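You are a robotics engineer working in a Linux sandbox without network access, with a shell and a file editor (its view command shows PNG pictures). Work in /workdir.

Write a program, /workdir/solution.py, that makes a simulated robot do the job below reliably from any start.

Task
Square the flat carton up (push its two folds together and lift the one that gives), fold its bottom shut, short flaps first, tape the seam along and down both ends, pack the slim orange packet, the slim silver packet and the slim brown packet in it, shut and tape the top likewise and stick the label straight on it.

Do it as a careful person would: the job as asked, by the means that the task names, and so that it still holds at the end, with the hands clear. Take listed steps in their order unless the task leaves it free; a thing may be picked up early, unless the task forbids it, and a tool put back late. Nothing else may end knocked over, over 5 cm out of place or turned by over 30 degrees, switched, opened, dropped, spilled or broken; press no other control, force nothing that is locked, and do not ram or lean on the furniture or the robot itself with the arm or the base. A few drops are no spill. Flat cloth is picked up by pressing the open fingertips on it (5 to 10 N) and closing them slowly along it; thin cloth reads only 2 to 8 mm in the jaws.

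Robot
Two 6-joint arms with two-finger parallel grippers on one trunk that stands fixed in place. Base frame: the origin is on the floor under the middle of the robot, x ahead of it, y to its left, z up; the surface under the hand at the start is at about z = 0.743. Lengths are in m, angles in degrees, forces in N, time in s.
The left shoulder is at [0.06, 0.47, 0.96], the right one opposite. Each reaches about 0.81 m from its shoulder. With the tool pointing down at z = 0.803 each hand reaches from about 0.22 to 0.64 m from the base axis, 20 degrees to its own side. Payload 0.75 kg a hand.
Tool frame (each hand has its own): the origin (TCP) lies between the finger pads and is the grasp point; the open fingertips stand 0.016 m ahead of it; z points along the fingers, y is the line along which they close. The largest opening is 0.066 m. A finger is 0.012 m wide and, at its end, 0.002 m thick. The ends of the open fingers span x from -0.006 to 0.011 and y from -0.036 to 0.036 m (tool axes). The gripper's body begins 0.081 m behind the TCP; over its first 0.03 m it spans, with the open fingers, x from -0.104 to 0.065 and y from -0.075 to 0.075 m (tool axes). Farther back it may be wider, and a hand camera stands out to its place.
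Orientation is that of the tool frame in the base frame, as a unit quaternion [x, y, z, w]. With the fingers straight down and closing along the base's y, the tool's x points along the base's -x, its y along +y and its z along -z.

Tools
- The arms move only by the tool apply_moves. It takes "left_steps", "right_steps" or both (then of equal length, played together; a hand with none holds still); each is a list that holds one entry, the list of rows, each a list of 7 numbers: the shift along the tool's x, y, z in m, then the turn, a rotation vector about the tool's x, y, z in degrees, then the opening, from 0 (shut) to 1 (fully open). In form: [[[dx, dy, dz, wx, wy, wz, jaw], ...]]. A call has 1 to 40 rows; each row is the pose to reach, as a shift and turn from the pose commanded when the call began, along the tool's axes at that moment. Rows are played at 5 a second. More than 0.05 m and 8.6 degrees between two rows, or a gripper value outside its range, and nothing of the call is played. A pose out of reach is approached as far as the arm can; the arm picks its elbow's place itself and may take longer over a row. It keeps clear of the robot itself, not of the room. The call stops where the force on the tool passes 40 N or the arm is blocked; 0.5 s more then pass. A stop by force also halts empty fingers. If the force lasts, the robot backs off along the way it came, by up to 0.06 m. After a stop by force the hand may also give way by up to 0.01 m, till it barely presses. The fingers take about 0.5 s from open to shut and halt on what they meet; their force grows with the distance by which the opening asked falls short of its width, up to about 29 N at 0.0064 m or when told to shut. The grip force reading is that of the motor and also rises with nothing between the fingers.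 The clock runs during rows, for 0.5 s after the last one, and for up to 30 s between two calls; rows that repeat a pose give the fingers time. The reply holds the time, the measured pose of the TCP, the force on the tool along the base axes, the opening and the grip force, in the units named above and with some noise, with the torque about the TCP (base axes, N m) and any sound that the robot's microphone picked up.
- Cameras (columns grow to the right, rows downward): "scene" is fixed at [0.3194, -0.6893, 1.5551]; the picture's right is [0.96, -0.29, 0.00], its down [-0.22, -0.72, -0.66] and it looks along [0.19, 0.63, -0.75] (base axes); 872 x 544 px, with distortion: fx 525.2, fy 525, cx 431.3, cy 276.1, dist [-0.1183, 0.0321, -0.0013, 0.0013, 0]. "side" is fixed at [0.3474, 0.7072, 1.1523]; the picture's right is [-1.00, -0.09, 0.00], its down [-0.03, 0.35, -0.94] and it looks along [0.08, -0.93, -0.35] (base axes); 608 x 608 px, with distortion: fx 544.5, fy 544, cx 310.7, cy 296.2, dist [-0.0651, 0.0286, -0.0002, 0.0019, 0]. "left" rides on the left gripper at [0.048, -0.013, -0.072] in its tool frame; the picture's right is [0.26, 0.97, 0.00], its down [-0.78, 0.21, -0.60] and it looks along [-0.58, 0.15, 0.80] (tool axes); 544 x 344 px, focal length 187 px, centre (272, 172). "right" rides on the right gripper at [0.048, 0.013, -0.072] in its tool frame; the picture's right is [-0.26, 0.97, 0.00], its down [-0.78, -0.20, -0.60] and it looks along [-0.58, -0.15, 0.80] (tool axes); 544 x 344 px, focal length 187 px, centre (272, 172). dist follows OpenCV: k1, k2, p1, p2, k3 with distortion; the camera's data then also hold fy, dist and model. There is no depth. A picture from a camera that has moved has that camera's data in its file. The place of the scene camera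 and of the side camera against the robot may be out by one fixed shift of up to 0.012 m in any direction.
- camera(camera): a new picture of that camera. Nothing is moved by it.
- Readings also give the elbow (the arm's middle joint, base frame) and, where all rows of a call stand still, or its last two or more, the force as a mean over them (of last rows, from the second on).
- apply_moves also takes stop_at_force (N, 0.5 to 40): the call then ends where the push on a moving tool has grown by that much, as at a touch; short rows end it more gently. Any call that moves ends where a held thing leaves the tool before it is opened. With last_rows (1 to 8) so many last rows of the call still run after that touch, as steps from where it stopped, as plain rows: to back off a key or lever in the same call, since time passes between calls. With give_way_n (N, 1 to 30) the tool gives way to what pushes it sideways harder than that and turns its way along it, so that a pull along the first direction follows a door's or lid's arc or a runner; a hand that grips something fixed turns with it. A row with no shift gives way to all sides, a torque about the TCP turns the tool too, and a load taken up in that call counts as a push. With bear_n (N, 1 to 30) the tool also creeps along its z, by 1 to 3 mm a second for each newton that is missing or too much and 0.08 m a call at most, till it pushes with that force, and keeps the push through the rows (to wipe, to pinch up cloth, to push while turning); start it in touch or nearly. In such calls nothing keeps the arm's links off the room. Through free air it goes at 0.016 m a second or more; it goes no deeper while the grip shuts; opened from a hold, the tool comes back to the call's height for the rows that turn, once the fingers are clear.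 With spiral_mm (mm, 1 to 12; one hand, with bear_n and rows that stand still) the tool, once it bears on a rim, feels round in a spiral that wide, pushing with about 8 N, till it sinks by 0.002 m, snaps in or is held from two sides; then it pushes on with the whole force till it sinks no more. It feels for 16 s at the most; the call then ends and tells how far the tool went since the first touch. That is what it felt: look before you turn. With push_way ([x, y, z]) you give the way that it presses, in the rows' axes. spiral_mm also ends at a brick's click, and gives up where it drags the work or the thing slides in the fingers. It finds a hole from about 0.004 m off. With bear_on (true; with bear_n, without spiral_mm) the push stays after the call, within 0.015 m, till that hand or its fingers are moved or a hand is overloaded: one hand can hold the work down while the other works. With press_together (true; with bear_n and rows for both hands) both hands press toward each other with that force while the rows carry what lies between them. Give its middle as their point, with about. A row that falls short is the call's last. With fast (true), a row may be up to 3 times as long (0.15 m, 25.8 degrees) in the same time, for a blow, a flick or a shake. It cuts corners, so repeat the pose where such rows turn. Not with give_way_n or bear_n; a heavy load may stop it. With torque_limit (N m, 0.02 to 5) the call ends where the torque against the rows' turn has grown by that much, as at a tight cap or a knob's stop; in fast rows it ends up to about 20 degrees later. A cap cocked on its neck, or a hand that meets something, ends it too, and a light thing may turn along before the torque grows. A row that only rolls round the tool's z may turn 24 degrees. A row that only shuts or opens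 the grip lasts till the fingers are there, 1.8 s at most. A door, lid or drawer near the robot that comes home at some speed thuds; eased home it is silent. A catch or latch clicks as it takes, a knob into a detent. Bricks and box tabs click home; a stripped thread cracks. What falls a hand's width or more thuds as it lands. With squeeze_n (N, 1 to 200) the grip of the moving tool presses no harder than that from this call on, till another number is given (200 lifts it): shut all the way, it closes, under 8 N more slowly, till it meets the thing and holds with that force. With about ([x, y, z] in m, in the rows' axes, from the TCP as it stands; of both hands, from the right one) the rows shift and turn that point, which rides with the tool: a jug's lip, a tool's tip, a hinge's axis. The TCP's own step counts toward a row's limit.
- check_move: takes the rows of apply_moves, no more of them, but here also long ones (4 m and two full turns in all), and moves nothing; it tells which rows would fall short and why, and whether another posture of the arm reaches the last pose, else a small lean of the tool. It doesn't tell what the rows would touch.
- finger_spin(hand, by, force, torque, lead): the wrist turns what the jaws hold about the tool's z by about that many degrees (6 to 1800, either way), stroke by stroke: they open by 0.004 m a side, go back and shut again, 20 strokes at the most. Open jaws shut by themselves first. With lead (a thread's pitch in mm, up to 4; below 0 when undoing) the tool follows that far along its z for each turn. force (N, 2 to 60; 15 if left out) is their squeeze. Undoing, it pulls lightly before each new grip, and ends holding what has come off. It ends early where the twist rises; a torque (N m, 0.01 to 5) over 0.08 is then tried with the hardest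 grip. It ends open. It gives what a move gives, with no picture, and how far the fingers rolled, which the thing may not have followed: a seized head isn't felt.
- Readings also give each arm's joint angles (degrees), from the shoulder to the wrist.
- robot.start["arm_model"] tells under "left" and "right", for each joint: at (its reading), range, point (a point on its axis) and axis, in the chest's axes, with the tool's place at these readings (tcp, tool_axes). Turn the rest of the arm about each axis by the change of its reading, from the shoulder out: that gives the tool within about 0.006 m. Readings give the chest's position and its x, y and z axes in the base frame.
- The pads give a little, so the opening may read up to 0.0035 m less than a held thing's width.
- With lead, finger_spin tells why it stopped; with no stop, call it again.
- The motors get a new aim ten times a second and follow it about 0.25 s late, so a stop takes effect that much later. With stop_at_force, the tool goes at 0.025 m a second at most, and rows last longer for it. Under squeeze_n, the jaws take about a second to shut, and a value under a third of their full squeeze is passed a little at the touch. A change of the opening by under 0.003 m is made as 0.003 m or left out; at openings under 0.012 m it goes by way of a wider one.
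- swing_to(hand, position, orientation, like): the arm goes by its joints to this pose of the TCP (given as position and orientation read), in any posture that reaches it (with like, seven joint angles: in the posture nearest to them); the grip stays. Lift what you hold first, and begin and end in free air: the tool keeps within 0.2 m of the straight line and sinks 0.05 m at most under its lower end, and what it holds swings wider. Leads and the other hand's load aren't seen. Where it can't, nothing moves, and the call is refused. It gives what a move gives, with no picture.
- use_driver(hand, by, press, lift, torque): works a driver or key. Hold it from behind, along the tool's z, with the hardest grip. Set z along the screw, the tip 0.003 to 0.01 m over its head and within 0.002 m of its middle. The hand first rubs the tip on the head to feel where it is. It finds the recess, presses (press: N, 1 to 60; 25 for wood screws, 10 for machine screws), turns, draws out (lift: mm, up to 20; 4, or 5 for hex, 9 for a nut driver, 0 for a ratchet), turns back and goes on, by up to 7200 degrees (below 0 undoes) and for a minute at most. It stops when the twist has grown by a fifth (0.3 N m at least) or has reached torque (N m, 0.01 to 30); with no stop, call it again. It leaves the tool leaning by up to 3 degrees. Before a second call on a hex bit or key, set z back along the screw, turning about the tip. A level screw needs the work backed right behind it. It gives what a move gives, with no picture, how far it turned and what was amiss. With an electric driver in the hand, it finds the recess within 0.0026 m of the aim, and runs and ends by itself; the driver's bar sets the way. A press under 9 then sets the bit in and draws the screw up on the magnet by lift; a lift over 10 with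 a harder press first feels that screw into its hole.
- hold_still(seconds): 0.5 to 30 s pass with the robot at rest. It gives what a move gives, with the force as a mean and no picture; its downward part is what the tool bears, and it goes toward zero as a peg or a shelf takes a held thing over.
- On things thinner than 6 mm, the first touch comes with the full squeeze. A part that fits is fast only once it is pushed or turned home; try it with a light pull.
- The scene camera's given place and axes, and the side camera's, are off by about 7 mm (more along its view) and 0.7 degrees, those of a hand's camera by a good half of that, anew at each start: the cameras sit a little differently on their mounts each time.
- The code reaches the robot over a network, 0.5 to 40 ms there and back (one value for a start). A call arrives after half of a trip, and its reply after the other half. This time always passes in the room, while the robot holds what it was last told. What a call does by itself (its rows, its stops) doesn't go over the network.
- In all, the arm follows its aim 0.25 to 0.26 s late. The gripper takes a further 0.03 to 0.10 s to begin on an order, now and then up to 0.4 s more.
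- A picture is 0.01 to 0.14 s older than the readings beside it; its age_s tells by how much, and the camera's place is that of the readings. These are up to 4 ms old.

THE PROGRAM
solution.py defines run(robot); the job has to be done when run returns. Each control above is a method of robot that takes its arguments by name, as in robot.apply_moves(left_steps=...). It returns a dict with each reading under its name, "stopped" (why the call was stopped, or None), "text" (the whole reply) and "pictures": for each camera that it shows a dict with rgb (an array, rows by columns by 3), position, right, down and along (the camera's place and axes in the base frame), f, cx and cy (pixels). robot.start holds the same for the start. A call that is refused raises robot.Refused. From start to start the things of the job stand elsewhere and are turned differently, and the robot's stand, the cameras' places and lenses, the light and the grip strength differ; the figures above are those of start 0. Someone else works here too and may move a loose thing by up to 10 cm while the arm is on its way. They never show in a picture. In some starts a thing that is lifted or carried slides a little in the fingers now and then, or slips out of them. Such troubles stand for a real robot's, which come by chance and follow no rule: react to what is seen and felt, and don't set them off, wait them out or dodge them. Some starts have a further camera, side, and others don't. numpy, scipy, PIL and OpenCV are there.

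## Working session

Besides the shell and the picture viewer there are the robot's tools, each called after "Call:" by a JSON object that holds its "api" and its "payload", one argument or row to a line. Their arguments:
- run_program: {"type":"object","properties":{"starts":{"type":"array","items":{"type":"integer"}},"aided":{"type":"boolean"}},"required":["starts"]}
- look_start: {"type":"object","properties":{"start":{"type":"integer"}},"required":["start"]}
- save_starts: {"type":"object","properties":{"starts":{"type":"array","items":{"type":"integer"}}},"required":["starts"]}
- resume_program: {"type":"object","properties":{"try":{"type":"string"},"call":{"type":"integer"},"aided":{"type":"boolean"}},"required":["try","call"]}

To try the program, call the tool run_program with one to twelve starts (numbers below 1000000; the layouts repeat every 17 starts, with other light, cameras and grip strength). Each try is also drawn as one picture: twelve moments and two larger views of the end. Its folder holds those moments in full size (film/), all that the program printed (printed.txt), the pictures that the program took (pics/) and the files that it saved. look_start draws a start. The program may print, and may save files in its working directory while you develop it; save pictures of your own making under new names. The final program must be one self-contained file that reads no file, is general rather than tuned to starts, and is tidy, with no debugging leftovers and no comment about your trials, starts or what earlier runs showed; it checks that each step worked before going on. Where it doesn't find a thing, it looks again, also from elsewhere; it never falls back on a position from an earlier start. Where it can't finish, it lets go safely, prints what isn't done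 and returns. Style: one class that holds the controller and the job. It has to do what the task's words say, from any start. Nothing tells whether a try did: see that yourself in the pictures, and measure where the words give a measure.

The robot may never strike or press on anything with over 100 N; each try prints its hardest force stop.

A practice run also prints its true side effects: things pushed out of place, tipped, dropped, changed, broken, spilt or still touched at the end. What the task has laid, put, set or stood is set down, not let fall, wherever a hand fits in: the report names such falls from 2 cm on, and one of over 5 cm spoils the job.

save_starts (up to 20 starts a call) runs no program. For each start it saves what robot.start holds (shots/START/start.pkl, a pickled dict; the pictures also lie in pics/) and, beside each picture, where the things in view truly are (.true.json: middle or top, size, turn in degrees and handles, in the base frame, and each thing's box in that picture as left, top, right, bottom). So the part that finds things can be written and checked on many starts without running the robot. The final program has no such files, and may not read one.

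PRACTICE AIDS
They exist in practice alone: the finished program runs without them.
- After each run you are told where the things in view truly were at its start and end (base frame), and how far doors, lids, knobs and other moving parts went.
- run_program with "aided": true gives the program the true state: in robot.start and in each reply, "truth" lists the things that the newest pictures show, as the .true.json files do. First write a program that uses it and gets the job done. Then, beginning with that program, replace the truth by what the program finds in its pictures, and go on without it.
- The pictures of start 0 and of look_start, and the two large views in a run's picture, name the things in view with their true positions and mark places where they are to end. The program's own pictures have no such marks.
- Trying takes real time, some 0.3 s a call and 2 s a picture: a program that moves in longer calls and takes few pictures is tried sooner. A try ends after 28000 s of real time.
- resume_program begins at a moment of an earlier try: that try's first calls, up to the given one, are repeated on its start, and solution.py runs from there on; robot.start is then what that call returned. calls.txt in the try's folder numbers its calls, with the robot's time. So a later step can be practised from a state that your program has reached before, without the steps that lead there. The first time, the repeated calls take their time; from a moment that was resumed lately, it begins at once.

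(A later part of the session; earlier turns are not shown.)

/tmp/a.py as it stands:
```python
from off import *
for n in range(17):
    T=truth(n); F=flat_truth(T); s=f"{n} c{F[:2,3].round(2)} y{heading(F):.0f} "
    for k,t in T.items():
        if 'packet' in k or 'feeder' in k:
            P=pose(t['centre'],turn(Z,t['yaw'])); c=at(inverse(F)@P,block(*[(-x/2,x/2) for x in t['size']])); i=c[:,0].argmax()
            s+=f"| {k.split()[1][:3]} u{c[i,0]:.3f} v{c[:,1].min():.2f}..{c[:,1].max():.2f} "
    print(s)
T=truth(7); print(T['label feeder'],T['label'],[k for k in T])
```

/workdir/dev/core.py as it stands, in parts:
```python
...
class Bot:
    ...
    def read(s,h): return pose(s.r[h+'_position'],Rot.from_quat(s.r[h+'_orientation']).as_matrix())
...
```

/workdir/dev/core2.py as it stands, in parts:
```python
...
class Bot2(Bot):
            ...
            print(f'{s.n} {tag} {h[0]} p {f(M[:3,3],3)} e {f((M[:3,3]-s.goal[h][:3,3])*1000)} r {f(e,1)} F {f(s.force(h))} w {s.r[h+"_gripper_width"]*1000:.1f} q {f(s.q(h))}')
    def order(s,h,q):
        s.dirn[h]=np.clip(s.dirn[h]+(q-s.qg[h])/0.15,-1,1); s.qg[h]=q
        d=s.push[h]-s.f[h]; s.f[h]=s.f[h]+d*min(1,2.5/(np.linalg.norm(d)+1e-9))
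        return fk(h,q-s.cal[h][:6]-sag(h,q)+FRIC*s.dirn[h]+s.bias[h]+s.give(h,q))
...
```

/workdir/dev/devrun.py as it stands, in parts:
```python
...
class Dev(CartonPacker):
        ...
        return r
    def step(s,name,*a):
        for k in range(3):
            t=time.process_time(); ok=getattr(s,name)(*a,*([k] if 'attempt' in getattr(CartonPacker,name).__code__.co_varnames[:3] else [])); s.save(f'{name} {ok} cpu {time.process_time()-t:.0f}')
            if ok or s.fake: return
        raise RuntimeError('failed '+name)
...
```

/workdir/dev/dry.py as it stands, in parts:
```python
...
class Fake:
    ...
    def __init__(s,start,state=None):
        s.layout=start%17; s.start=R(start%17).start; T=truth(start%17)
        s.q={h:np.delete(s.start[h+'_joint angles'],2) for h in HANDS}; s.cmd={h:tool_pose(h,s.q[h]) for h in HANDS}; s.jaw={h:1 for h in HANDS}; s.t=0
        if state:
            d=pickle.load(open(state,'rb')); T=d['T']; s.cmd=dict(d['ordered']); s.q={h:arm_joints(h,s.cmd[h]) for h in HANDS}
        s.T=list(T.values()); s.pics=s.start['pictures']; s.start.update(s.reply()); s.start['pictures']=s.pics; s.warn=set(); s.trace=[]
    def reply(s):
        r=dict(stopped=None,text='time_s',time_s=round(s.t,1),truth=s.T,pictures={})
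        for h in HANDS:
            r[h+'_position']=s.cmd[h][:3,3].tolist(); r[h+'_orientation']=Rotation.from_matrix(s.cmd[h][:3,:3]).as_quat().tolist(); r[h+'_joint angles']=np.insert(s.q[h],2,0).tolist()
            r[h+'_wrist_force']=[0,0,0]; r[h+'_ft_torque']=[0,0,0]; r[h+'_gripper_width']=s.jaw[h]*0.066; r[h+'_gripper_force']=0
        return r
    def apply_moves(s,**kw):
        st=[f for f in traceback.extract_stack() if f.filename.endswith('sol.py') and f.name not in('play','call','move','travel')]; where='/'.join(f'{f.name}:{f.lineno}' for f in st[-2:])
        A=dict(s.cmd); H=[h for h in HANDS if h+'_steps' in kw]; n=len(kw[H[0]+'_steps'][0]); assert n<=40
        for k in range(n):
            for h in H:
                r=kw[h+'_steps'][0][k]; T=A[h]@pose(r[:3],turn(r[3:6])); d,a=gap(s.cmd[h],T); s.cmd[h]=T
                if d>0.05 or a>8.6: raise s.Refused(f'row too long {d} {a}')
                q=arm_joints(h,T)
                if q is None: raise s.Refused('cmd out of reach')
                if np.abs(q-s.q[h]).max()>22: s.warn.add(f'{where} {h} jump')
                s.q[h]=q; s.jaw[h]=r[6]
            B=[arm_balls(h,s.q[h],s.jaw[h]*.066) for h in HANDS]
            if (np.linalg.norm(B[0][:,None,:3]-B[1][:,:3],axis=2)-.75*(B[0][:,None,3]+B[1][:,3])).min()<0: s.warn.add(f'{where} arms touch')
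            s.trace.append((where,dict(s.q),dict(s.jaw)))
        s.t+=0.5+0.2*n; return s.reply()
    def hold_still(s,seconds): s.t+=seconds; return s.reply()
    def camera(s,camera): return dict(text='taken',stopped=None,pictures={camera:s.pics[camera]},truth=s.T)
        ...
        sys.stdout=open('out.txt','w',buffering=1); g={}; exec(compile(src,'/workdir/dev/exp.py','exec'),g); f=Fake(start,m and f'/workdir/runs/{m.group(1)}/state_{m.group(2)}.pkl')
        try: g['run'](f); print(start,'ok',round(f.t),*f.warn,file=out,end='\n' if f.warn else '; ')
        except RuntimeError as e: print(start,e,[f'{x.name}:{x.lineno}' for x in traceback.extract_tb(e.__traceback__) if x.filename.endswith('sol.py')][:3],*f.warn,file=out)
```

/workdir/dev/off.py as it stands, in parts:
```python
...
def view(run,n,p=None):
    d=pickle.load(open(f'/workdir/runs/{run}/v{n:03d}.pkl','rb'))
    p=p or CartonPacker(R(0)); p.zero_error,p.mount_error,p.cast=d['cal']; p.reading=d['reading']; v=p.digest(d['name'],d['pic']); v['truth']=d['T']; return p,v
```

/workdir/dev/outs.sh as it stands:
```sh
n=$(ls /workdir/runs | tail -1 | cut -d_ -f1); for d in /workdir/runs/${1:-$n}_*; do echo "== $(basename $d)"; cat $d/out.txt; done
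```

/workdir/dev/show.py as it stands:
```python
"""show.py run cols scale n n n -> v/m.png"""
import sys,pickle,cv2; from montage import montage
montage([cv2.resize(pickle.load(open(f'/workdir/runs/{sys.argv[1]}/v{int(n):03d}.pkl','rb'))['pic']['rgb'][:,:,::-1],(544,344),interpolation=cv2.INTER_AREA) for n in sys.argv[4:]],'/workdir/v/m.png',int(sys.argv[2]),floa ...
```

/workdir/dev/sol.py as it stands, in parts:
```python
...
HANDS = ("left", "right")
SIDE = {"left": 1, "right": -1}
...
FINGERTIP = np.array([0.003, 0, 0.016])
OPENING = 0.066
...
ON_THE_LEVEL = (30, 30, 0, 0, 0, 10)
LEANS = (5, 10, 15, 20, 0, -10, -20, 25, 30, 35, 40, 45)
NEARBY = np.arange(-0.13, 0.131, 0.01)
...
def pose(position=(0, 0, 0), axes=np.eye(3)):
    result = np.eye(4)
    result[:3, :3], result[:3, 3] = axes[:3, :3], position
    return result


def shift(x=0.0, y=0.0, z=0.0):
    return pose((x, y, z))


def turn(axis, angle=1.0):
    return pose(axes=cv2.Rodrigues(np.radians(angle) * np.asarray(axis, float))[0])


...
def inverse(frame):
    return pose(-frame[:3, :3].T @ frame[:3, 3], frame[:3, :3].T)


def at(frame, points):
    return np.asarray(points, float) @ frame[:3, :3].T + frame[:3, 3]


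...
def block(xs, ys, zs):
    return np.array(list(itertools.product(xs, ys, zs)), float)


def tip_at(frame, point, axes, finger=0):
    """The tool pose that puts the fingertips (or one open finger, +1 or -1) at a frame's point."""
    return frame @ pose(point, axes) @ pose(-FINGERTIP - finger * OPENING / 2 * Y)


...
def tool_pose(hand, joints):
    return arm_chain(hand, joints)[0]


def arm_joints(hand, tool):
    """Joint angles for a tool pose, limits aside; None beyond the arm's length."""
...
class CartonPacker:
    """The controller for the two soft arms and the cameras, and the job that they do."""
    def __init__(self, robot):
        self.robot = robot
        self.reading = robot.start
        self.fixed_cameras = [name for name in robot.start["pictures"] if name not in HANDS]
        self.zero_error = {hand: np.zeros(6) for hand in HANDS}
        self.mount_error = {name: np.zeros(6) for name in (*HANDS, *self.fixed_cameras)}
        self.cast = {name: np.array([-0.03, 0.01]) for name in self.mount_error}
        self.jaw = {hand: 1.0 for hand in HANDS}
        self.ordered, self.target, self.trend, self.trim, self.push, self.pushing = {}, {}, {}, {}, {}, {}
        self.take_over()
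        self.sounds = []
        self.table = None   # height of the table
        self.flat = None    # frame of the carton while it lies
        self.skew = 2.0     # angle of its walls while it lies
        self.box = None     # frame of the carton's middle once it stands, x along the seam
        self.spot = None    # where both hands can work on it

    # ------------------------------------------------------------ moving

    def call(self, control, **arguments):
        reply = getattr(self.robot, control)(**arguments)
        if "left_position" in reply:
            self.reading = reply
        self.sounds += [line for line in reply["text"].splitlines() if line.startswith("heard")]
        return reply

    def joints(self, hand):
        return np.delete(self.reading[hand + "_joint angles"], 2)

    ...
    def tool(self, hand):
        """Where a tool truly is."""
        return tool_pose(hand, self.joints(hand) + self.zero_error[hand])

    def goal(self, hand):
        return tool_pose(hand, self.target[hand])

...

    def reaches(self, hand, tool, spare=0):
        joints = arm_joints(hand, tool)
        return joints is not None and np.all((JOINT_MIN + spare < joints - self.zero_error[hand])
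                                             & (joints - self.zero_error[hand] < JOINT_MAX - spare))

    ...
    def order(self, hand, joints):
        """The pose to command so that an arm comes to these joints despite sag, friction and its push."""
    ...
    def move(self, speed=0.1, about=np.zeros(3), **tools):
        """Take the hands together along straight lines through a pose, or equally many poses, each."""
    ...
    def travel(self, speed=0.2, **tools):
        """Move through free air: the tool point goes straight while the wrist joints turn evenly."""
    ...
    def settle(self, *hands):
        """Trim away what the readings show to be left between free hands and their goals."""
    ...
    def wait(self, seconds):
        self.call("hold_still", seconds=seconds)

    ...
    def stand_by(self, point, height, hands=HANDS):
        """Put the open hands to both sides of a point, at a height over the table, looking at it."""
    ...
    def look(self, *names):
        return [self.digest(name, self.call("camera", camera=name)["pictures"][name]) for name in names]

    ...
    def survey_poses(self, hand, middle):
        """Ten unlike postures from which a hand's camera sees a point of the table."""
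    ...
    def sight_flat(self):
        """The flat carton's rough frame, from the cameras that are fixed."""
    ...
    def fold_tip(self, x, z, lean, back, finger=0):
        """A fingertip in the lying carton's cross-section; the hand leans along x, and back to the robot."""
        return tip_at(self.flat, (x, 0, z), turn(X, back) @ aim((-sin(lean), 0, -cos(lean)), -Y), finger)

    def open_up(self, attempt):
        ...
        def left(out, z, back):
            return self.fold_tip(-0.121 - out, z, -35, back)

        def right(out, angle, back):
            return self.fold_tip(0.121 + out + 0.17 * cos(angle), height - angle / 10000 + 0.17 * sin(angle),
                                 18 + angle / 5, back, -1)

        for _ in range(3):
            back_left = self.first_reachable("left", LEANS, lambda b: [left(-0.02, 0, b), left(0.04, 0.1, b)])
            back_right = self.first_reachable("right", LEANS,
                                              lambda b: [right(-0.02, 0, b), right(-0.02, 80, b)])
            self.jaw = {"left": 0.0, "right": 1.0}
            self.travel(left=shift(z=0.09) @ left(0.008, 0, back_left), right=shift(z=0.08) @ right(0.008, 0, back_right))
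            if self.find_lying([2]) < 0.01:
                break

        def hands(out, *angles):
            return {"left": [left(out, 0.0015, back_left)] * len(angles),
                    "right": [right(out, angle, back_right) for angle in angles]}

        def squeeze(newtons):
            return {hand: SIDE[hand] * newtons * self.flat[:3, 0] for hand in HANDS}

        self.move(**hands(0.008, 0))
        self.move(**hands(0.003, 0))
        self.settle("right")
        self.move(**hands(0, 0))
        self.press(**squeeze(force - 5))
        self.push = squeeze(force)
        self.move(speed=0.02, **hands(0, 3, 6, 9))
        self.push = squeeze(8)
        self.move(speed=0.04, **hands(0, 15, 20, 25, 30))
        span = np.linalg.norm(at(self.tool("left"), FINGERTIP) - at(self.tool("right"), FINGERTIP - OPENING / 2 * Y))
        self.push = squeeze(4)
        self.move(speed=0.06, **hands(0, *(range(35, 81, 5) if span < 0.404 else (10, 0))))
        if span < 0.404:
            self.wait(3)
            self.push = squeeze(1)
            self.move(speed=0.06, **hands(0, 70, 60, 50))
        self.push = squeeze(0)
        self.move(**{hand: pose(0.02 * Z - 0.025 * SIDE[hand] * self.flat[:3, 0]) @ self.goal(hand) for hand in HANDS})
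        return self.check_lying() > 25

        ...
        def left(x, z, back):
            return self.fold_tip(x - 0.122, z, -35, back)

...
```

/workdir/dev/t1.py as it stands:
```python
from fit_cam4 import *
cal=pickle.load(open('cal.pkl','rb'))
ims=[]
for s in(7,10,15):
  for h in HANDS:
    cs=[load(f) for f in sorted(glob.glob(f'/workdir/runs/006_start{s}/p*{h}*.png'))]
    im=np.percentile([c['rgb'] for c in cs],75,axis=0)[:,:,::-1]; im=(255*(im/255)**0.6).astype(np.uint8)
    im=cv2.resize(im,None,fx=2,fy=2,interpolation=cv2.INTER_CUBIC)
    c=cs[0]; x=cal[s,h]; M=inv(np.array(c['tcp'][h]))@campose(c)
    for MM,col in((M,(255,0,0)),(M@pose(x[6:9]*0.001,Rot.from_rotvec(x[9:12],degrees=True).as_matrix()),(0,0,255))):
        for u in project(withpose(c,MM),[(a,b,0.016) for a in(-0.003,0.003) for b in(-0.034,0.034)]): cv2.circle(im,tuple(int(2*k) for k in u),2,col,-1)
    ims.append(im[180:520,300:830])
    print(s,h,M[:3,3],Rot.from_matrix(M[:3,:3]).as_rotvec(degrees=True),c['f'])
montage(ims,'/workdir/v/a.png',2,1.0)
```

```bash
cd /workdir/dev; echo $PYTHONPATH; cp /tmp/a.py t1.py; python3 t1.py
```

```text
0 c[ 0.49 -0.13] y-95 | ora u-0.133 v-0.16..-0.08 | sil u-0.177 v-0.06..-0.01 | bro u-0.177 v0.02..0.08 
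1 c[ 0.48 -0.06] y-71 | ora u-0.171 v-0.10..-0.03 | sil u-0.215 v-0.00..0.07 | bro u-0.194 v0.08..0.15 | fee u-0.169 v0.17..0.33 
2 c[ 0.38 -0.08] y-68 | ora u-0.147 v-0.03..0.11 | sil u-0.288 v0.06..0.17 | bro u-0.129 v0.14..0.26 
3 c[ 0.5 -0.1] y-105 | ora u-0.127 v-0.25..-0.16 | sil u-0.208 v-0.18..-0.09 | bro u-0.191 v-0.06..0.02 
4 c[ 0.45 -0.02] y-66 | ora u-0.164 v-0.06..0.04 | sil u-0.151 v0.02..0.13 | bro u-0.172 v0.16..0.28 
5 c[ 0.46 -0.12] y-85 | ora u-0.277 v-0.11..-0.05 | sil u-0.238 v-0.03..0.04 | bro u-0.263 v0.07..0.13 | fee u-0.156 v0.13..0.27 
6 c[ 0.42 -0.15] y-90 | ora u-0.208 v-0.14..-0.09 | sil u-0.204 v-0.06..-0.00 | bro u-0.199 v0.02..0.09 | fee u-0.217 v0.11..0.23 
7 c[ 0.42 -0.  ] y-101 | ora u-0.190 v-0.25..-0.16 | sil u-0.176 v-0.15..-0.07 | bro u-0.161 v-0.06..0.02 | fee u-0.167 v0.06..0.18 
8 c[ 0.49 -0.07] y-92 | ora u-0.256 v-0.17..-0.06 | sil u-0.183 v-0.05..0.01 | bro u-0.150 v0.03..0.09 | fee u-0.152 v0.14..0.30 
9 c[ 0.42 -0.06] y-77 | ora u-0.194 v-0.13..-0.05 | sil u-0.151 v-0.06..0.04 | bro u-0.188 v0.05..0.12 | fee u-0.171 v0.15..0.28 
10 c[0.41 0.  ] y-82 | ora u-0.253 v-0.10..-0.04 | sil u-0.170 v-0.01..0.06 | bro u-0.165 v0.08..0.14 
11 c[ 0.35 -0.11] y-88 | ora u-0.221 v-0.10..0.01 | sil u-0.157 v0.02..0.09 | bro u-0.159 v0.11..0.18 
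12 c[0.34 0.  ] y-61 | ora u-0.179 v0.01..0.10 | sil u-0.150 v0.08..0.18 | bro u-0.100 v0.15..0.27 | fee u-0.038 v0.24..0.41 
13 c[ 0.47 -0.08] y-75 | ora u-0.236 v-0.12..-0.03 | sil u-0.160 v-0.05..0.04 | bro u-0.202 v0.06..0.15 | fee u-0.138 v0.18..0.33 
14 c[0.47 0.23] y-53 | ora u-0.148 v-0.17..-0.11 | sil u-0.144 v-0.07..-0.01 | bro u-0.147 v0.00..0.07 | fee u-0.150 v0.08..0.21 
15 c[ 0.44 -0.03] y-89 | ora u-0.301 v-0.13..-0.06 | sil u-0.209 v-0.06..0.01 | bro u-0.226 v0.03..0.12 
16 c[ 0.49 -0.12] y-95 | ora u-0.176 v-0.15..-0.09 | sil u-0.177 v-0.06..-0.01 | bro u-0.277 v0.01..0.07 
{'name': 'label feeder', 'centre': [0.585, 0.205, 0.768], 'size': [0.12, 0.118, 0.075], 'yaw': -107.0, 'tilt': 0, 'foot_top_z': [0.73, 0.805], 'box': [77, 88, 180, 135]} {'name': 'label', 'centre': [0.56, 0.212, 0.805], 'size': [0.076, 0.114, 0.0], 'yaw': -107.0, 'tilt': 0, 'foot_top_z': [0.805, 0.806], 'box': [94, 85, 166, 134]} ['flat carton', 'slim orange packet', 'flat carton inside', 'slim silver packet', 'slim brown packet', 'label', 'flat carton front bottom flap', 'flat carton left bottom flap', 'flat carton back bottom flap', 'flat carton left wall', 'flat carton back wall', 'flat carton right bottom flap', 'flat carton right wall', 'label feeder', 'flat carton front top flap', 'flat carton left top flap']
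```

```bash
cd /workdir; tail -6 runs/037_start7/log.txt | cut -c1-600; ls runs/037_start7 runs/037_start7/film | grep -v pkl | tr '\n' ' '; tail -2 runs/037_start7/calls.txt | cut -c1-400; cat runs/037_start7/printed.txt | tail -5; ls -l --time-style=full-iso runs/037_start*/log.txt runs/037_start*/exp_used.py | awk '{print $7,$9}'; cd dev; python3 - <<'E'
from off import *
p,v=view('037_start7',158); print(p.joints('left'),p.zero_error['left']); print(p.tool('left'))
E
```

```text
155 find_lying:590 look scene
156 open_up:624 travel | l e 4,-1,10 F -4,3,1 w0 | r e 5,5,7 F -1,-1,0 w66 | c 0.424,-0.011,0.732 y-103 t0 w2 b0,-0,0,0 t0,-0,0,0
157 find_lying:590 look left
158 find_lying:590 look right
159 find_lying:590 look scene
160 open_up:635 move | l e 8,-5,28 F -2,2,6 w0 | r e 3,4,6 F 0,-0,-1 w66 | c 0.424,-0.011,0.732 y-103 t0 w2 b0,-0,0,0 t0,-0,0,0 stopped in row 5 (left hand): the force on the tool passed its limit at 43 N (the readings are from after the stop); the commanded pose is now the measured one
runs/037_start7: calls.txt exp_used.py film film.png log.txt out.txt pics printed.txt sol_used.py solution.py  runs/037_start7/film: 00_0s.png 01_11s.png 02_28s.png 03_47s.png 04_65s.png 05_89s.png 06_117s.png 07_151s.png 08_185s.png 09_224s.png 10_260s.png 11_283s.png 159 279.9 s camera
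160 282.7 s apply_moves
e readings are from after the stop); the commanded pose is now the measured one

00:20:33.322658885 runs/037_start0/exp_used.py
00:22:59.224327262 runs/037_start0/log.txt
00:20:33.035226720 runs/037_start13/exp_used.py
00:23:13.749662021 runs/037_start13/log.txt
00:20:32.563559692 runs/037_start2/exp_used.py
00:22:55.294587541 runs/037_start2/log.txt
00:20:32.883938191 runs/037_start7/exp_used.py
00:23:35.496558526 runs/037_start7/log.txt
[ 31.3  35.1  88.6  40.7  47.5 -15.7] [-2.048 -0.194  0.674  3.658  1.107  2.035]
[[-0.969  0.243 -0.042  0.461]
 [ 0.222  0.786 -0.578  0.126]
 [-0.107 -0.569 -0.815  0.841]
 [ 0.     0.     0.     1.   ]]
```

```bash
cd /workdir; grep -v look runs/037_start7/log.txt | sed -n '/open_up/,$p' | cut -c1-130 | head -34; cd dev; python3 show.py 037_start7 2 1 157 159
```

```text
135 open_up:624 travel | l e 5,-1,9 F -4,1,1 w0 | r e 4,5,7 F -2,-2,-0 w66 | c 0.422,0.000,0.732 y-101 t0 w2 b0,-0,0,0 t0,-0,0,0
139 open_up:635 move | l e 6,-2,10 F -3,1,2 w0 | r e 2,3,6 F -1,-1,0 w66 | c 0.422,0.000,0.732 y-101 t0 w2 b0,-0,0,0 t0,-0,0,0
140 open_up:636 move | l e 9,-2,10 F -3,1,2 w0 | r e 6,5,7 F -2,-2,2 w66 | c 0.422,0.000,0.732 y-101 t0 w2 b0,-0,0,0 t0,-0,0,0
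141 open_up:637 settle | r e 1,1,2 F 1,-0,2 w66 | c 0.422,0.000,0.734 y-101 t1 w2 b0,-0,0,0 t0,-0,0,0
142 open_up:637 settle | r e -1,0,0 F 0,-0,0 w66 | c 0.422,0.000,0.734 y-101 t1 w2 b0,-0,0,0 t0,-0,0,0
143 open_up:638 move | l e 8,-2,10 F -3,2,1 w0 | r e 2,0,1 F -1,-0,2 w66 | c 0.422,0.000,0.735 y-101 t1 w2 b0,-0,0,0 t0,-0,0,0
144 open_up:639 press | l e -13,-31,12 F -2,1,-0 w0 | r e 1,18,5 F -2,-1,-0 w66 | c 0.424,-0.011,0.732 y-103 t0 w2 b0,-0,0,0 t0,-0
145 open_up:641 move | l e -23,-42,12 F -1,2,1 w0 | r e -1,25,12 F 2,0,-1 w66 | c 0.424,-0.011,0.732 y-103 t0 w2 b0,-0,0,0 t0,-0,0
146 open_up:643 move | l e -5,-25,13 F -1,0,-0 w0 | r e -0,9,7 F 1,1,-2 w66 | c 0.424,-0.011,0.732 y-103 t0 w2 b0,-0,0,0 t0,-0,0,0
147 open_up:646 move | l e 1,-16,12 F -1,0,1 w0 | r e -1,2,3 F -2,-2,-0 w66 | c 0.424,-0.011,0.732 y-103 t0 w2 b0,-0,0,0 t0,-0,0,0
148 open_up:648 wait | c 0.424,-0.011,0.732 y-103 t0 w2 b0,-0,0,0 t0,-0,0,0
149 open_up:650 move | l e 7,-9,12 F 0,-0,-0 w0 | r e 1,-2,1 F 3,2,-1 w66 | c 0.424,-0.011,0.732 y-103 t0 w2 b0,-0,0,0 t0,-0,0,0
150 open_up:652 move | l e 5,-1,7 F 3,-2,-2 w0 | r e -0,-3,-0 F 2,2,-1 w66 | c 0.424,-0.011,0.732 y-103 t0 w2 b0,-0,0,0 t0,-0,0,0
151 rise:429 travel | l e 3,-1,8 F -0,0,-3 w0 | r e 3,1,9 F 1,1,-2 w66 | c 0.424,-0.011,0.732 y-103 t0 w2 b0,-0,0,0 t0,-0,0,0
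152 stand_by:438 travel | l e 1,-1,6 F 3,-1,-0 w66 | r e 0,2,8 F 2,-0,-1 w66 | c 0.424,-0.011,0.732 y-103 t0 w2 b0,-0,0,0 t0,-0,0,
156 open_up:624 travel | l e 4,-1,10 F -4,3,1 w0 | r e 5,5,7 F -1,-1,0 w66 | c 0.424,-0.011,0.732 y-103 t0 w2 b0,-0,0,0 t0,-0,0,0
160 open_up:635 move | l e 8,-5,28 F -2,2,6 w0 | r e 3,4,6 F 0,-0,-1 w66 | c 0.424,-0.011,0.732 y-103 t0 w2 b0,-0,0,0 t0,-0,0,0 st
```

View /workdir/v/m.png

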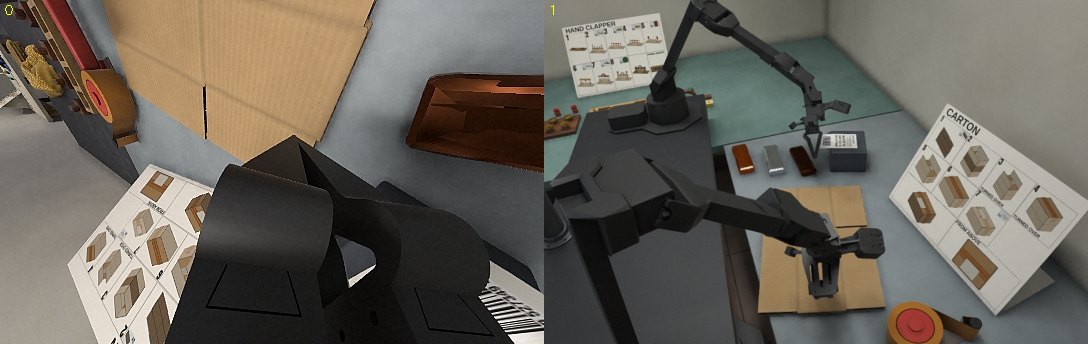

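```bash
cd /workdir/dev; cp exp.py exp_full.py; cat > exp.py <<'E'
from devrun import *
def run(robot):
    r=robot.start; Rm=Rotation.from_quat(r['left_orientation']).as_matrix()
    for k in range(11):
        d=Rm.T@[0,0,-.03 if k==0 else -.007]
        r=robot.apply_moves(left_steps=[[[*map(float,d),0,0,0,0]]*2])
        T={t['name']:t for t in r.get('truth') or []}
        print(k,r['left_position'],r['left_wrist_force'],r['left_ft_torque'],r['stopped'],[T[n]['centre'] for n in('label feeder','slim brown packet') if n in T])
        if r['stopped']: break
    for c in('scene','left','right'): cv2.imwrite(c+'.png',robot.camera(camera=c)['pictures'][c]['rgb'][:,:,::-1])
E
```

```text
(no output)
```

Call:
{"api": "resume_program", "payload": {
  "try": "037_start7",
  "call": 159,
  "aided": true
}}

```text
start 7: the program ran to its end; ended at 288 s after 11 calls; force stops 1, the hardest at 40 N; side effects: parcel label is still touched; picture: runs/038_start7/film.png
truly, at the start (base frame, m): flat carton middle [0.422, 0.0, 0.732], turned -101.0 degrees; slim orange packet middle [0.269, 0.298, 0.742], turned 94.0 degrees; flat carton inside top [0.378, 0.008, 0.819], turned -101.0 degrees; slim silver packet middle [0.362, 0.264, 0.742], turned 89.0 degrees; slim brown packet middle [0.45, 0.232, 0.742], turned -87.0 degrees; label middle [0.56, 0.212, 0.805], turned -107.0 degrees; flat carton front bottom flap middle [0.33, 0.018, 0.732], turned to 0.0 degrees (shut 90.0, open 0.0); flat carton left bottom flap middle [0.341, 0.052, 0.739], turned to 0.0 degrees (shut 90.0, open 0.0); flat carton back bottom flap middle [0.297, -0.149, 0.742], turned to 0.0 degrees (shut 90.0, open 0.0); flat carton left wall middle [0.429, 0.034,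 0.739], turned to 2.0 degrees (shut 90.0, open 0.0); flat carton back wall middle [0.389, -0.167, 0.742], turned to 178.0 degrees (shut 90.0, open 0.0); flat carton right bottom flap middle [0.294, -0.184, 0.735], turned to -0.0 degrees (shut 90.0, open 0.0); flat carton right wall middle [0.382, -0.202, 0.735], turned to 2.0 degrees (shut 90.0, open 0.0); label feeder middle [0.585, 0.205, 0.768], turned -107.0 degrees; flat carton front top flap middle [0.514, -0.018, 0.732], turned to 0.0 degrees (shut 90.0, open 0.0); flat carton left top flap middle [0.517, 0.017, 0.739], turned to 0.0 degrees (shut 90.0, open 0.0)
truly, at the end (base frame, m): flat carton middle [0.424, -0.011, 0.732], turned -103.0 degrees; slim orange packet middle [0.269, 0.298, 0.742], turned 94.0 degrees; flat carton inside top [0.38, -0.001, 0.819], turned -103.0 degrees; slim silver packet middle [0.362, 0.264, 0.742], turned 89.0 degrees; slim brown packet middle [0.45, 0.232, 0.742], turned -87.0 degrees; label middle [0.56, 0.211, 0.81], turned -107.0 degrees; flat carton left wall middle [0.432, 0.023, 0.739], turned to 2.0 degrees (shut 90.0, open 0.0); flat carton right wall middle [0.377, -0.211, 0.735], turned to 2.0 degrees (shut 90.0, open 0.0); flat carton left top flap middle [0.519, 0.002, 0.739], turned to 0.0 degrees (shut 90.0, open 0.0); flat carton back wall middle [0.385, -0.177, 0.742], turned to 178.0 degrees (shut 90.0, open 0.0); label feeder middle [0.585, 0.205, 0.768], turned -107.0 degrees; flat carton left bottom flap middle [0.344, 0.043, 0.739], turned to 0.0 degrees (shut 90.0, open 0.0); flat carton right top flap middle [0.465, -0.231, 0.735], turned to -0.0 degrees (shut 90.0, open 0.0); flat carton right bottom flap middle [0.289, -0.191, 0.735], turned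 to -0.0 degrees (shut 90.0, open 0.0); flat carton front top flap middle [0.515, -0.033, 0.732], turned to 0.0 degrees (shut 90.0, open 0.0); flat carton back top flap middle [0.476, -0.198, 0.742], turned to 0.0 degrees (shut 90.0, open 0.0)
truly, parts that move: flat carton front bottom flap turns from 90 (shut) to 0 (open) degrees: 0 at the start, 0 to 0 on the way, 0 at the end; flat carton left bottom flap turns from 90 (shut) to 0 (open) degrees: 0 at the start, 0 to 0 on the way, 0 at the end; flat carton back bottom flap turns from 90 (shut) to 0 (open) degrees: 0 at the start, 0 to 0 on the way, 0 at the end; flat carton left wall turns from 90 (shut) to 0 (open) degrees: 2 at the start, 2 to 2 on the way, 2 at the end; flat carton back wall turns from 90 (shut) to 0 (open) degrees: 178 at the start, 178 to 178 on the way, 178 at the end; flat carton right bottom flap turns from 90 (shut) to 0 (open) degrees: -0 at the start, -0 to -0 on the way, -0 at the end; flat carton right wall turns from 90 (shut) to 0 (open) degrees: 2 at the start, 2 to 2 on the way, 2 at the end; flat carton front top flap turns from 90 (shut) to 0 (open) degrees: 0 at the start, 0 to 0 on the way, 0 at the end
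```

```bash
cd /workdir/dev; sh outs.sh
```

```text
== 038_start7
0 [0.4578, 0.1158, 0.8097] [0.4, 0.6, 0.9] [0.06, 0.04, -0.01] None [[0.585, 0.205, 0.768], [0.45, 0.232, 0.742]]
1 [0.4577, 0.1159, 0.8016] [-1.1, 1.6, 1.3] [0.04, 0.02, 0.01] None [[0.585, 0.205, 0.768], [0.45, 0.232, 0.742]]
2 [0.4576, 0.1159, 0.7947] [-1.4, 1.4, 1.2] [0.02, 0.04, 0.04] None [[0.585, 0.205, 0.768], [0.45, 0.232, 0.742]]
3 [0.4579, 0.1158, 0.7876] [-0.9, 0.5, 1.5] [0.04, 0.06, -0.02] None [[0.585, 0.205, 0.768], [0.45, 0.232, 0.742]]
4 [0.4569, 0.1162, 0.7796] [-2.6, 1.9, 1.4] [-0.01, 0.01, 0.01] None [[0.585, 0.205, 0.768], [0.45, 0.232, 0.742]]
5 [0.4579, 0.1154, 0.7793] [-8.8, 6.5, 12.1] [0.96, -0.52, 0.88] None [[0.585, 0.205, 0.768], [0.45, 0.232, 0.742]]
6 [0.4588, 0.1148, 0.7795] [-16.4, 11.4, 22.3] [1.98, -1.0, 1.75] None [[0.585, 0.205, 0.768], [0.45, 0.232, 0.742]]
7 [0.46, 0.1145, 0.7811] [-6.2, 2.7, 7.7] [0.88, -0.53, 0.89] stopped in row 2 (left hand): the force on the tool passed its limit at 40 N (the readings are from after the stop); the commanded pose is now the measured one [[0.585, 0.205, 0.768], [0.45, 0.232, 0.742]]
```

```bash
cd /workdir/dev
python3 - <<'E'
s=open('sol.py').read()
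s=s.replace('''    def reaches(self, hand, tool, spare=0):''','''    def anchor(self):
        """Tell the robot the hands' poses outright, so that the rows count from poses that are known."""
        for hand in HANDS:
            tool = self.order(hand, self.target[hand])
            self.call("swing_to", hand=hand, position=tool[:3, 3].tolist(), like=self.reading[hand + "_joint angles"],
                      orientation=Rotation.from_matrix(tool[:3, :3]).as_quat().tolist())
            self.ordered[hand] = tool

    def reaches(self, hand, tool, spare=0):''')
s=s.replace('''    def goal(self, hand):''','''    def tip(self, hand, finger=0):
        return at(self.tool(hand), FINGERTIP + finger * OPENING / 2 * Y)

    def goal(self, hand):''')
s=s.replace('''        self.jaw = {hand: 1.0 for hand in HANDS}
        before, views = self.sight_flat()
        self.table = before[2, 3]
        for hand, other in (HANDS, HANDS[::-1]):
            self.travel(**{other: parked[other]})
            for tool in self.survey_poses(hand, at(before, 0.085 * X)):
                self.travel(**{hand: tool})
                self.wait(0.5)
                views += self.look(hand)
        self.stand_by(at(before, 0.085 * X), 0.25)
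''','''        self.jaw = {hand: 1.0 for hand in HANDS}
        self.travel(**parked)
        self.anchor()
        before, views = self.sight_flat()
        self.table = before[2, 3]
        for hand in HANDS:
            for tool in self.survey_poses(hand, at(before, 0.085 * X)):
                self.travel(**{hand: tool})
                self.wait(0.5)
                views += self.look(hand)
            self.travel(**{hand: parked[hand]})
''')
s=s.replace('''        return tip_at(self.flat, (x, 0, z), turn(X, back)''','''        return tip_at(self.flat, (x, -0.025, z), turn(X, back)''')
s=s.replace("LEANS = (5, 10, 15, 20, 0, -10, -20, 25, 30, 35, 40, 45)","LEANS = (10, 15, 5, 20, 0, -10, -20, 25, 30, 35, 40, 45)")
s=s.replace("return self.fold_tip(-0.121 - out, z, -35, back)","return self.fold_tip(-0.121 - out, z, -30, back)")
s=s.replace('''        self.move(**hands(0.008, 0))
        self.move(**hands(0.003, 0))
        self.settle("right")''','''        self.move(**hands(0.01, 0))
        self.move(**hands(0.005, 0))
        self.settle(*HANDS)''')
s=s.replace("self.travel(left=shift(z=0.09) @ left(0.008, 0, back_left), right=shift(z=0.08) @ right(0.008, 0, back_right))","self.travel(left=left(0.01, 0.09, back_left), right=shift(z=0.08) @ right(0.01, 0, back_right))")
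s=s.replace('''        span = np.linalg.norm(at(self.tool("left"), FINGERTIP) - at(self.tool("right"), FINGERTIP - OPENING / 2 * Y))
        self.push = squeeze(4)
        self.move(speed=0.06, **hands(0, *(range(35, 81, 5) if span < 0.404 else (10, 0))))
        if span < 0.404:
            self.wait(3)
''','''        wall = self.tip("right", -1) - self.tip("left") - 0.242 * self.flat[:3, 0]
        self.push = squeeze(4)
        if abs(np.linalg.norm(wall) - 0.173) < 0.009 and wall[2] > 0.04:
            self.move(speed=0.06, **hands(0, *range(35, 81, 5)))
            self.wait(3)
''')
s=s.replace('''            return {hand: SIDE[hand] * newtons * self.flat[:3, 0] for hand in HANDS}''','''            return {"left": newtons * (self.flat[:3, 0] - 0.15 * Z), "right": -newtons * self.flat[:3, 0]}''')
open('sol.py','w').write(s)
d=open('dry.py').read()
d=d.replace('''            s.trace.append(''','''            for h in H: s.hits(h,where)
            s.trace.append(''')
d=d.replace('''    def hold_still(''','''    def swing_to(s,hand,position,orientation,like=None):
        s.cmd[hand]=pose(position,Rotation.from_quat(orientation).as_matrix()); s.q[hand]=arm_joints(hand,s.cmd[hand]); return s.reply()
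    def hits(s,h,where):
        L=np.linspace; w=s.jaw[h]*.033; T=s.p.goal(h) if 0 else s.cmd[h]
        parts=dict(rail=block(L(-.03,.03,5),L(-.075,.075,9),(-.081,-.11)),dummy=block(L(-.11,-.06,4),L(-.021,.021,3),(-.095,-.13)),cam=block((.04,.066),L(-.021,.021,3),(-.075,-.105)),
            finger=np.vstack([L([0,k*(w+.006),0.004],[0,k*(w+.04),-.045],5) for k in(-1,1)]),wrist=block((-.04,0,.04),(-.04,0,.04),L(-.12,-.23,5)))
        obst={'plate':(shift(-.1,0,.415),np.array([.56,1.3,.83]))}
        for t in s.T:
            if t['name'] in('label','label feeder','red tape gun') or 'packet' in t['name']:
                if not any(k in where for k in {'label':('label',),'feeder':('label',),'gun':('gun','tape'),'packet':('pack',)}[t['name'].split()[-1]]): obst[t['name'].split()[-1]]=(pose(t['centre'],turn(Z,t['yaw'])),np.maximum(t['size'],.02))
        for n,P in parts.items():
            P=at(T,P)-[0,0,.008]
            for o,(F,size) in obst.items():
                d=(np.abs(at(inverse(F),P))-size/2).max(1).min()
                if d<.004: s.warn.add(f'{where} {h[0]} {n}-{o}')
    def hold_still(''')
d=d.replace("*f.warn,file=out,end","*sorted(f.warn),sep=' | ',file=out,end")
open('dry.py','w').write(d)
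E
cp exp_full.py exp.py; OMP_NUM_THREADS=1 python3 dry.py
```

```text
0 | ok | 170; 1 | ok | 170; 2 | ok | 169; 3 | ok | 180 | open_up:649/settle:421 l finger-packet
4 | ok | 176; 5 | ok | 170; 6 | ok | 158; 7 | ok | 166 | open_up:647 l finger-packet | open_up:648 l finger-packet | open_up:649/settle:421 l dummy-label | open_up:649/settle:421 l finger-packet | open_up:650 l finger-packet | open_up:651/press:410 l finger-packet | square_up:693 l finger-packet | square_up:696 l finger-packet
8 | ok | 166; 9 | ok | 162; 10 | ok | 167; 11 | ok | 162; 12 | ok | 167 | square_up:693 l rail-plate
13 | ok | 174; 14 the right hand can't reach its work ['square_up:688', 'first_reachable:343'] open_up:650 l dummy-label open_up:649/settle:421 l dummy-label open_up:651/press:410 l dummy-label
15 | ok | 159; 16 | ok | 175; 
```

```bash
cd /workdir/dev; python3 - <<'E'
d=open('devrun.py').read()
d=d.replace("    def step(s,","""    def order(s,h,q):
        T=CartonPacker.order(s,h,q); return tool_pose(h,q) if s.fake else T
    def step(s,""")
open('devrun.py','w').write(d)
d=open('dry.py').read()
d=d.replace("-[0,0,.008]","").replace("L([0,k*(w+.006),0.004],[0,k*(w+.04),-.045],5)","L([0,k*(w+.006),0.004],[0,k*(w+.04),-.05],5)")
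d=d.replace("s.warn.add(f'{where} {h[0]} {n}-{o}')","s.near[k]=min(s.near.get(k,(1,0)),(round(d*1000),where.split('/')[0]))").replace("                if d<.004:","                k=f\"{where.split(':')[0]} {h[0]} {n}-{o}\"\n                if d<.004:").replace("s.near.get(k,(1,0))","s.near.get(k,(9,''))")
d=d.replace("s.warn=set();","s.warn=set(); s.near={};")
d=d.replace("try: g['run'](f); ","try: g['run'](f); f.warn|={f\"{w} {k.split(' ',1)[1]} {d}\" for k,(d,w) in f.near.items()}; ")
open('dry.py','w').write(d)
E
OMP_NUM_THREADS=1 python3 dry.py; sed -n 693p sol.py
```

```text
0 | ok | 177; 1 | ok | 177; 2 | ok | 176; 3 | ok | 188; 4 | ok | 183; 5 | ok | 178; 6 | ok | 166; 7 | ok | 174 | open_up:647 l finger-packet 1 | square_up:693 l finger-packet -2
8 | ok | 173; 9 | ok | 170; 10 | ok | 174; 11 | ok | 170; 12 | ok | 175 | check_lying:668 l rail-plate 4 | open_up:664 l rail-plate 3 | square_up:693 l rail-plate 3
13 | ok | 182; 14 the right hand can't reach its work ['square_up:688', 'first_reachable:343']
15 | ok | 166; 16 | ok | 183;         self.move(left=left(-0.008, 0.002, back_left), right=hook(0.015, start, back))
```

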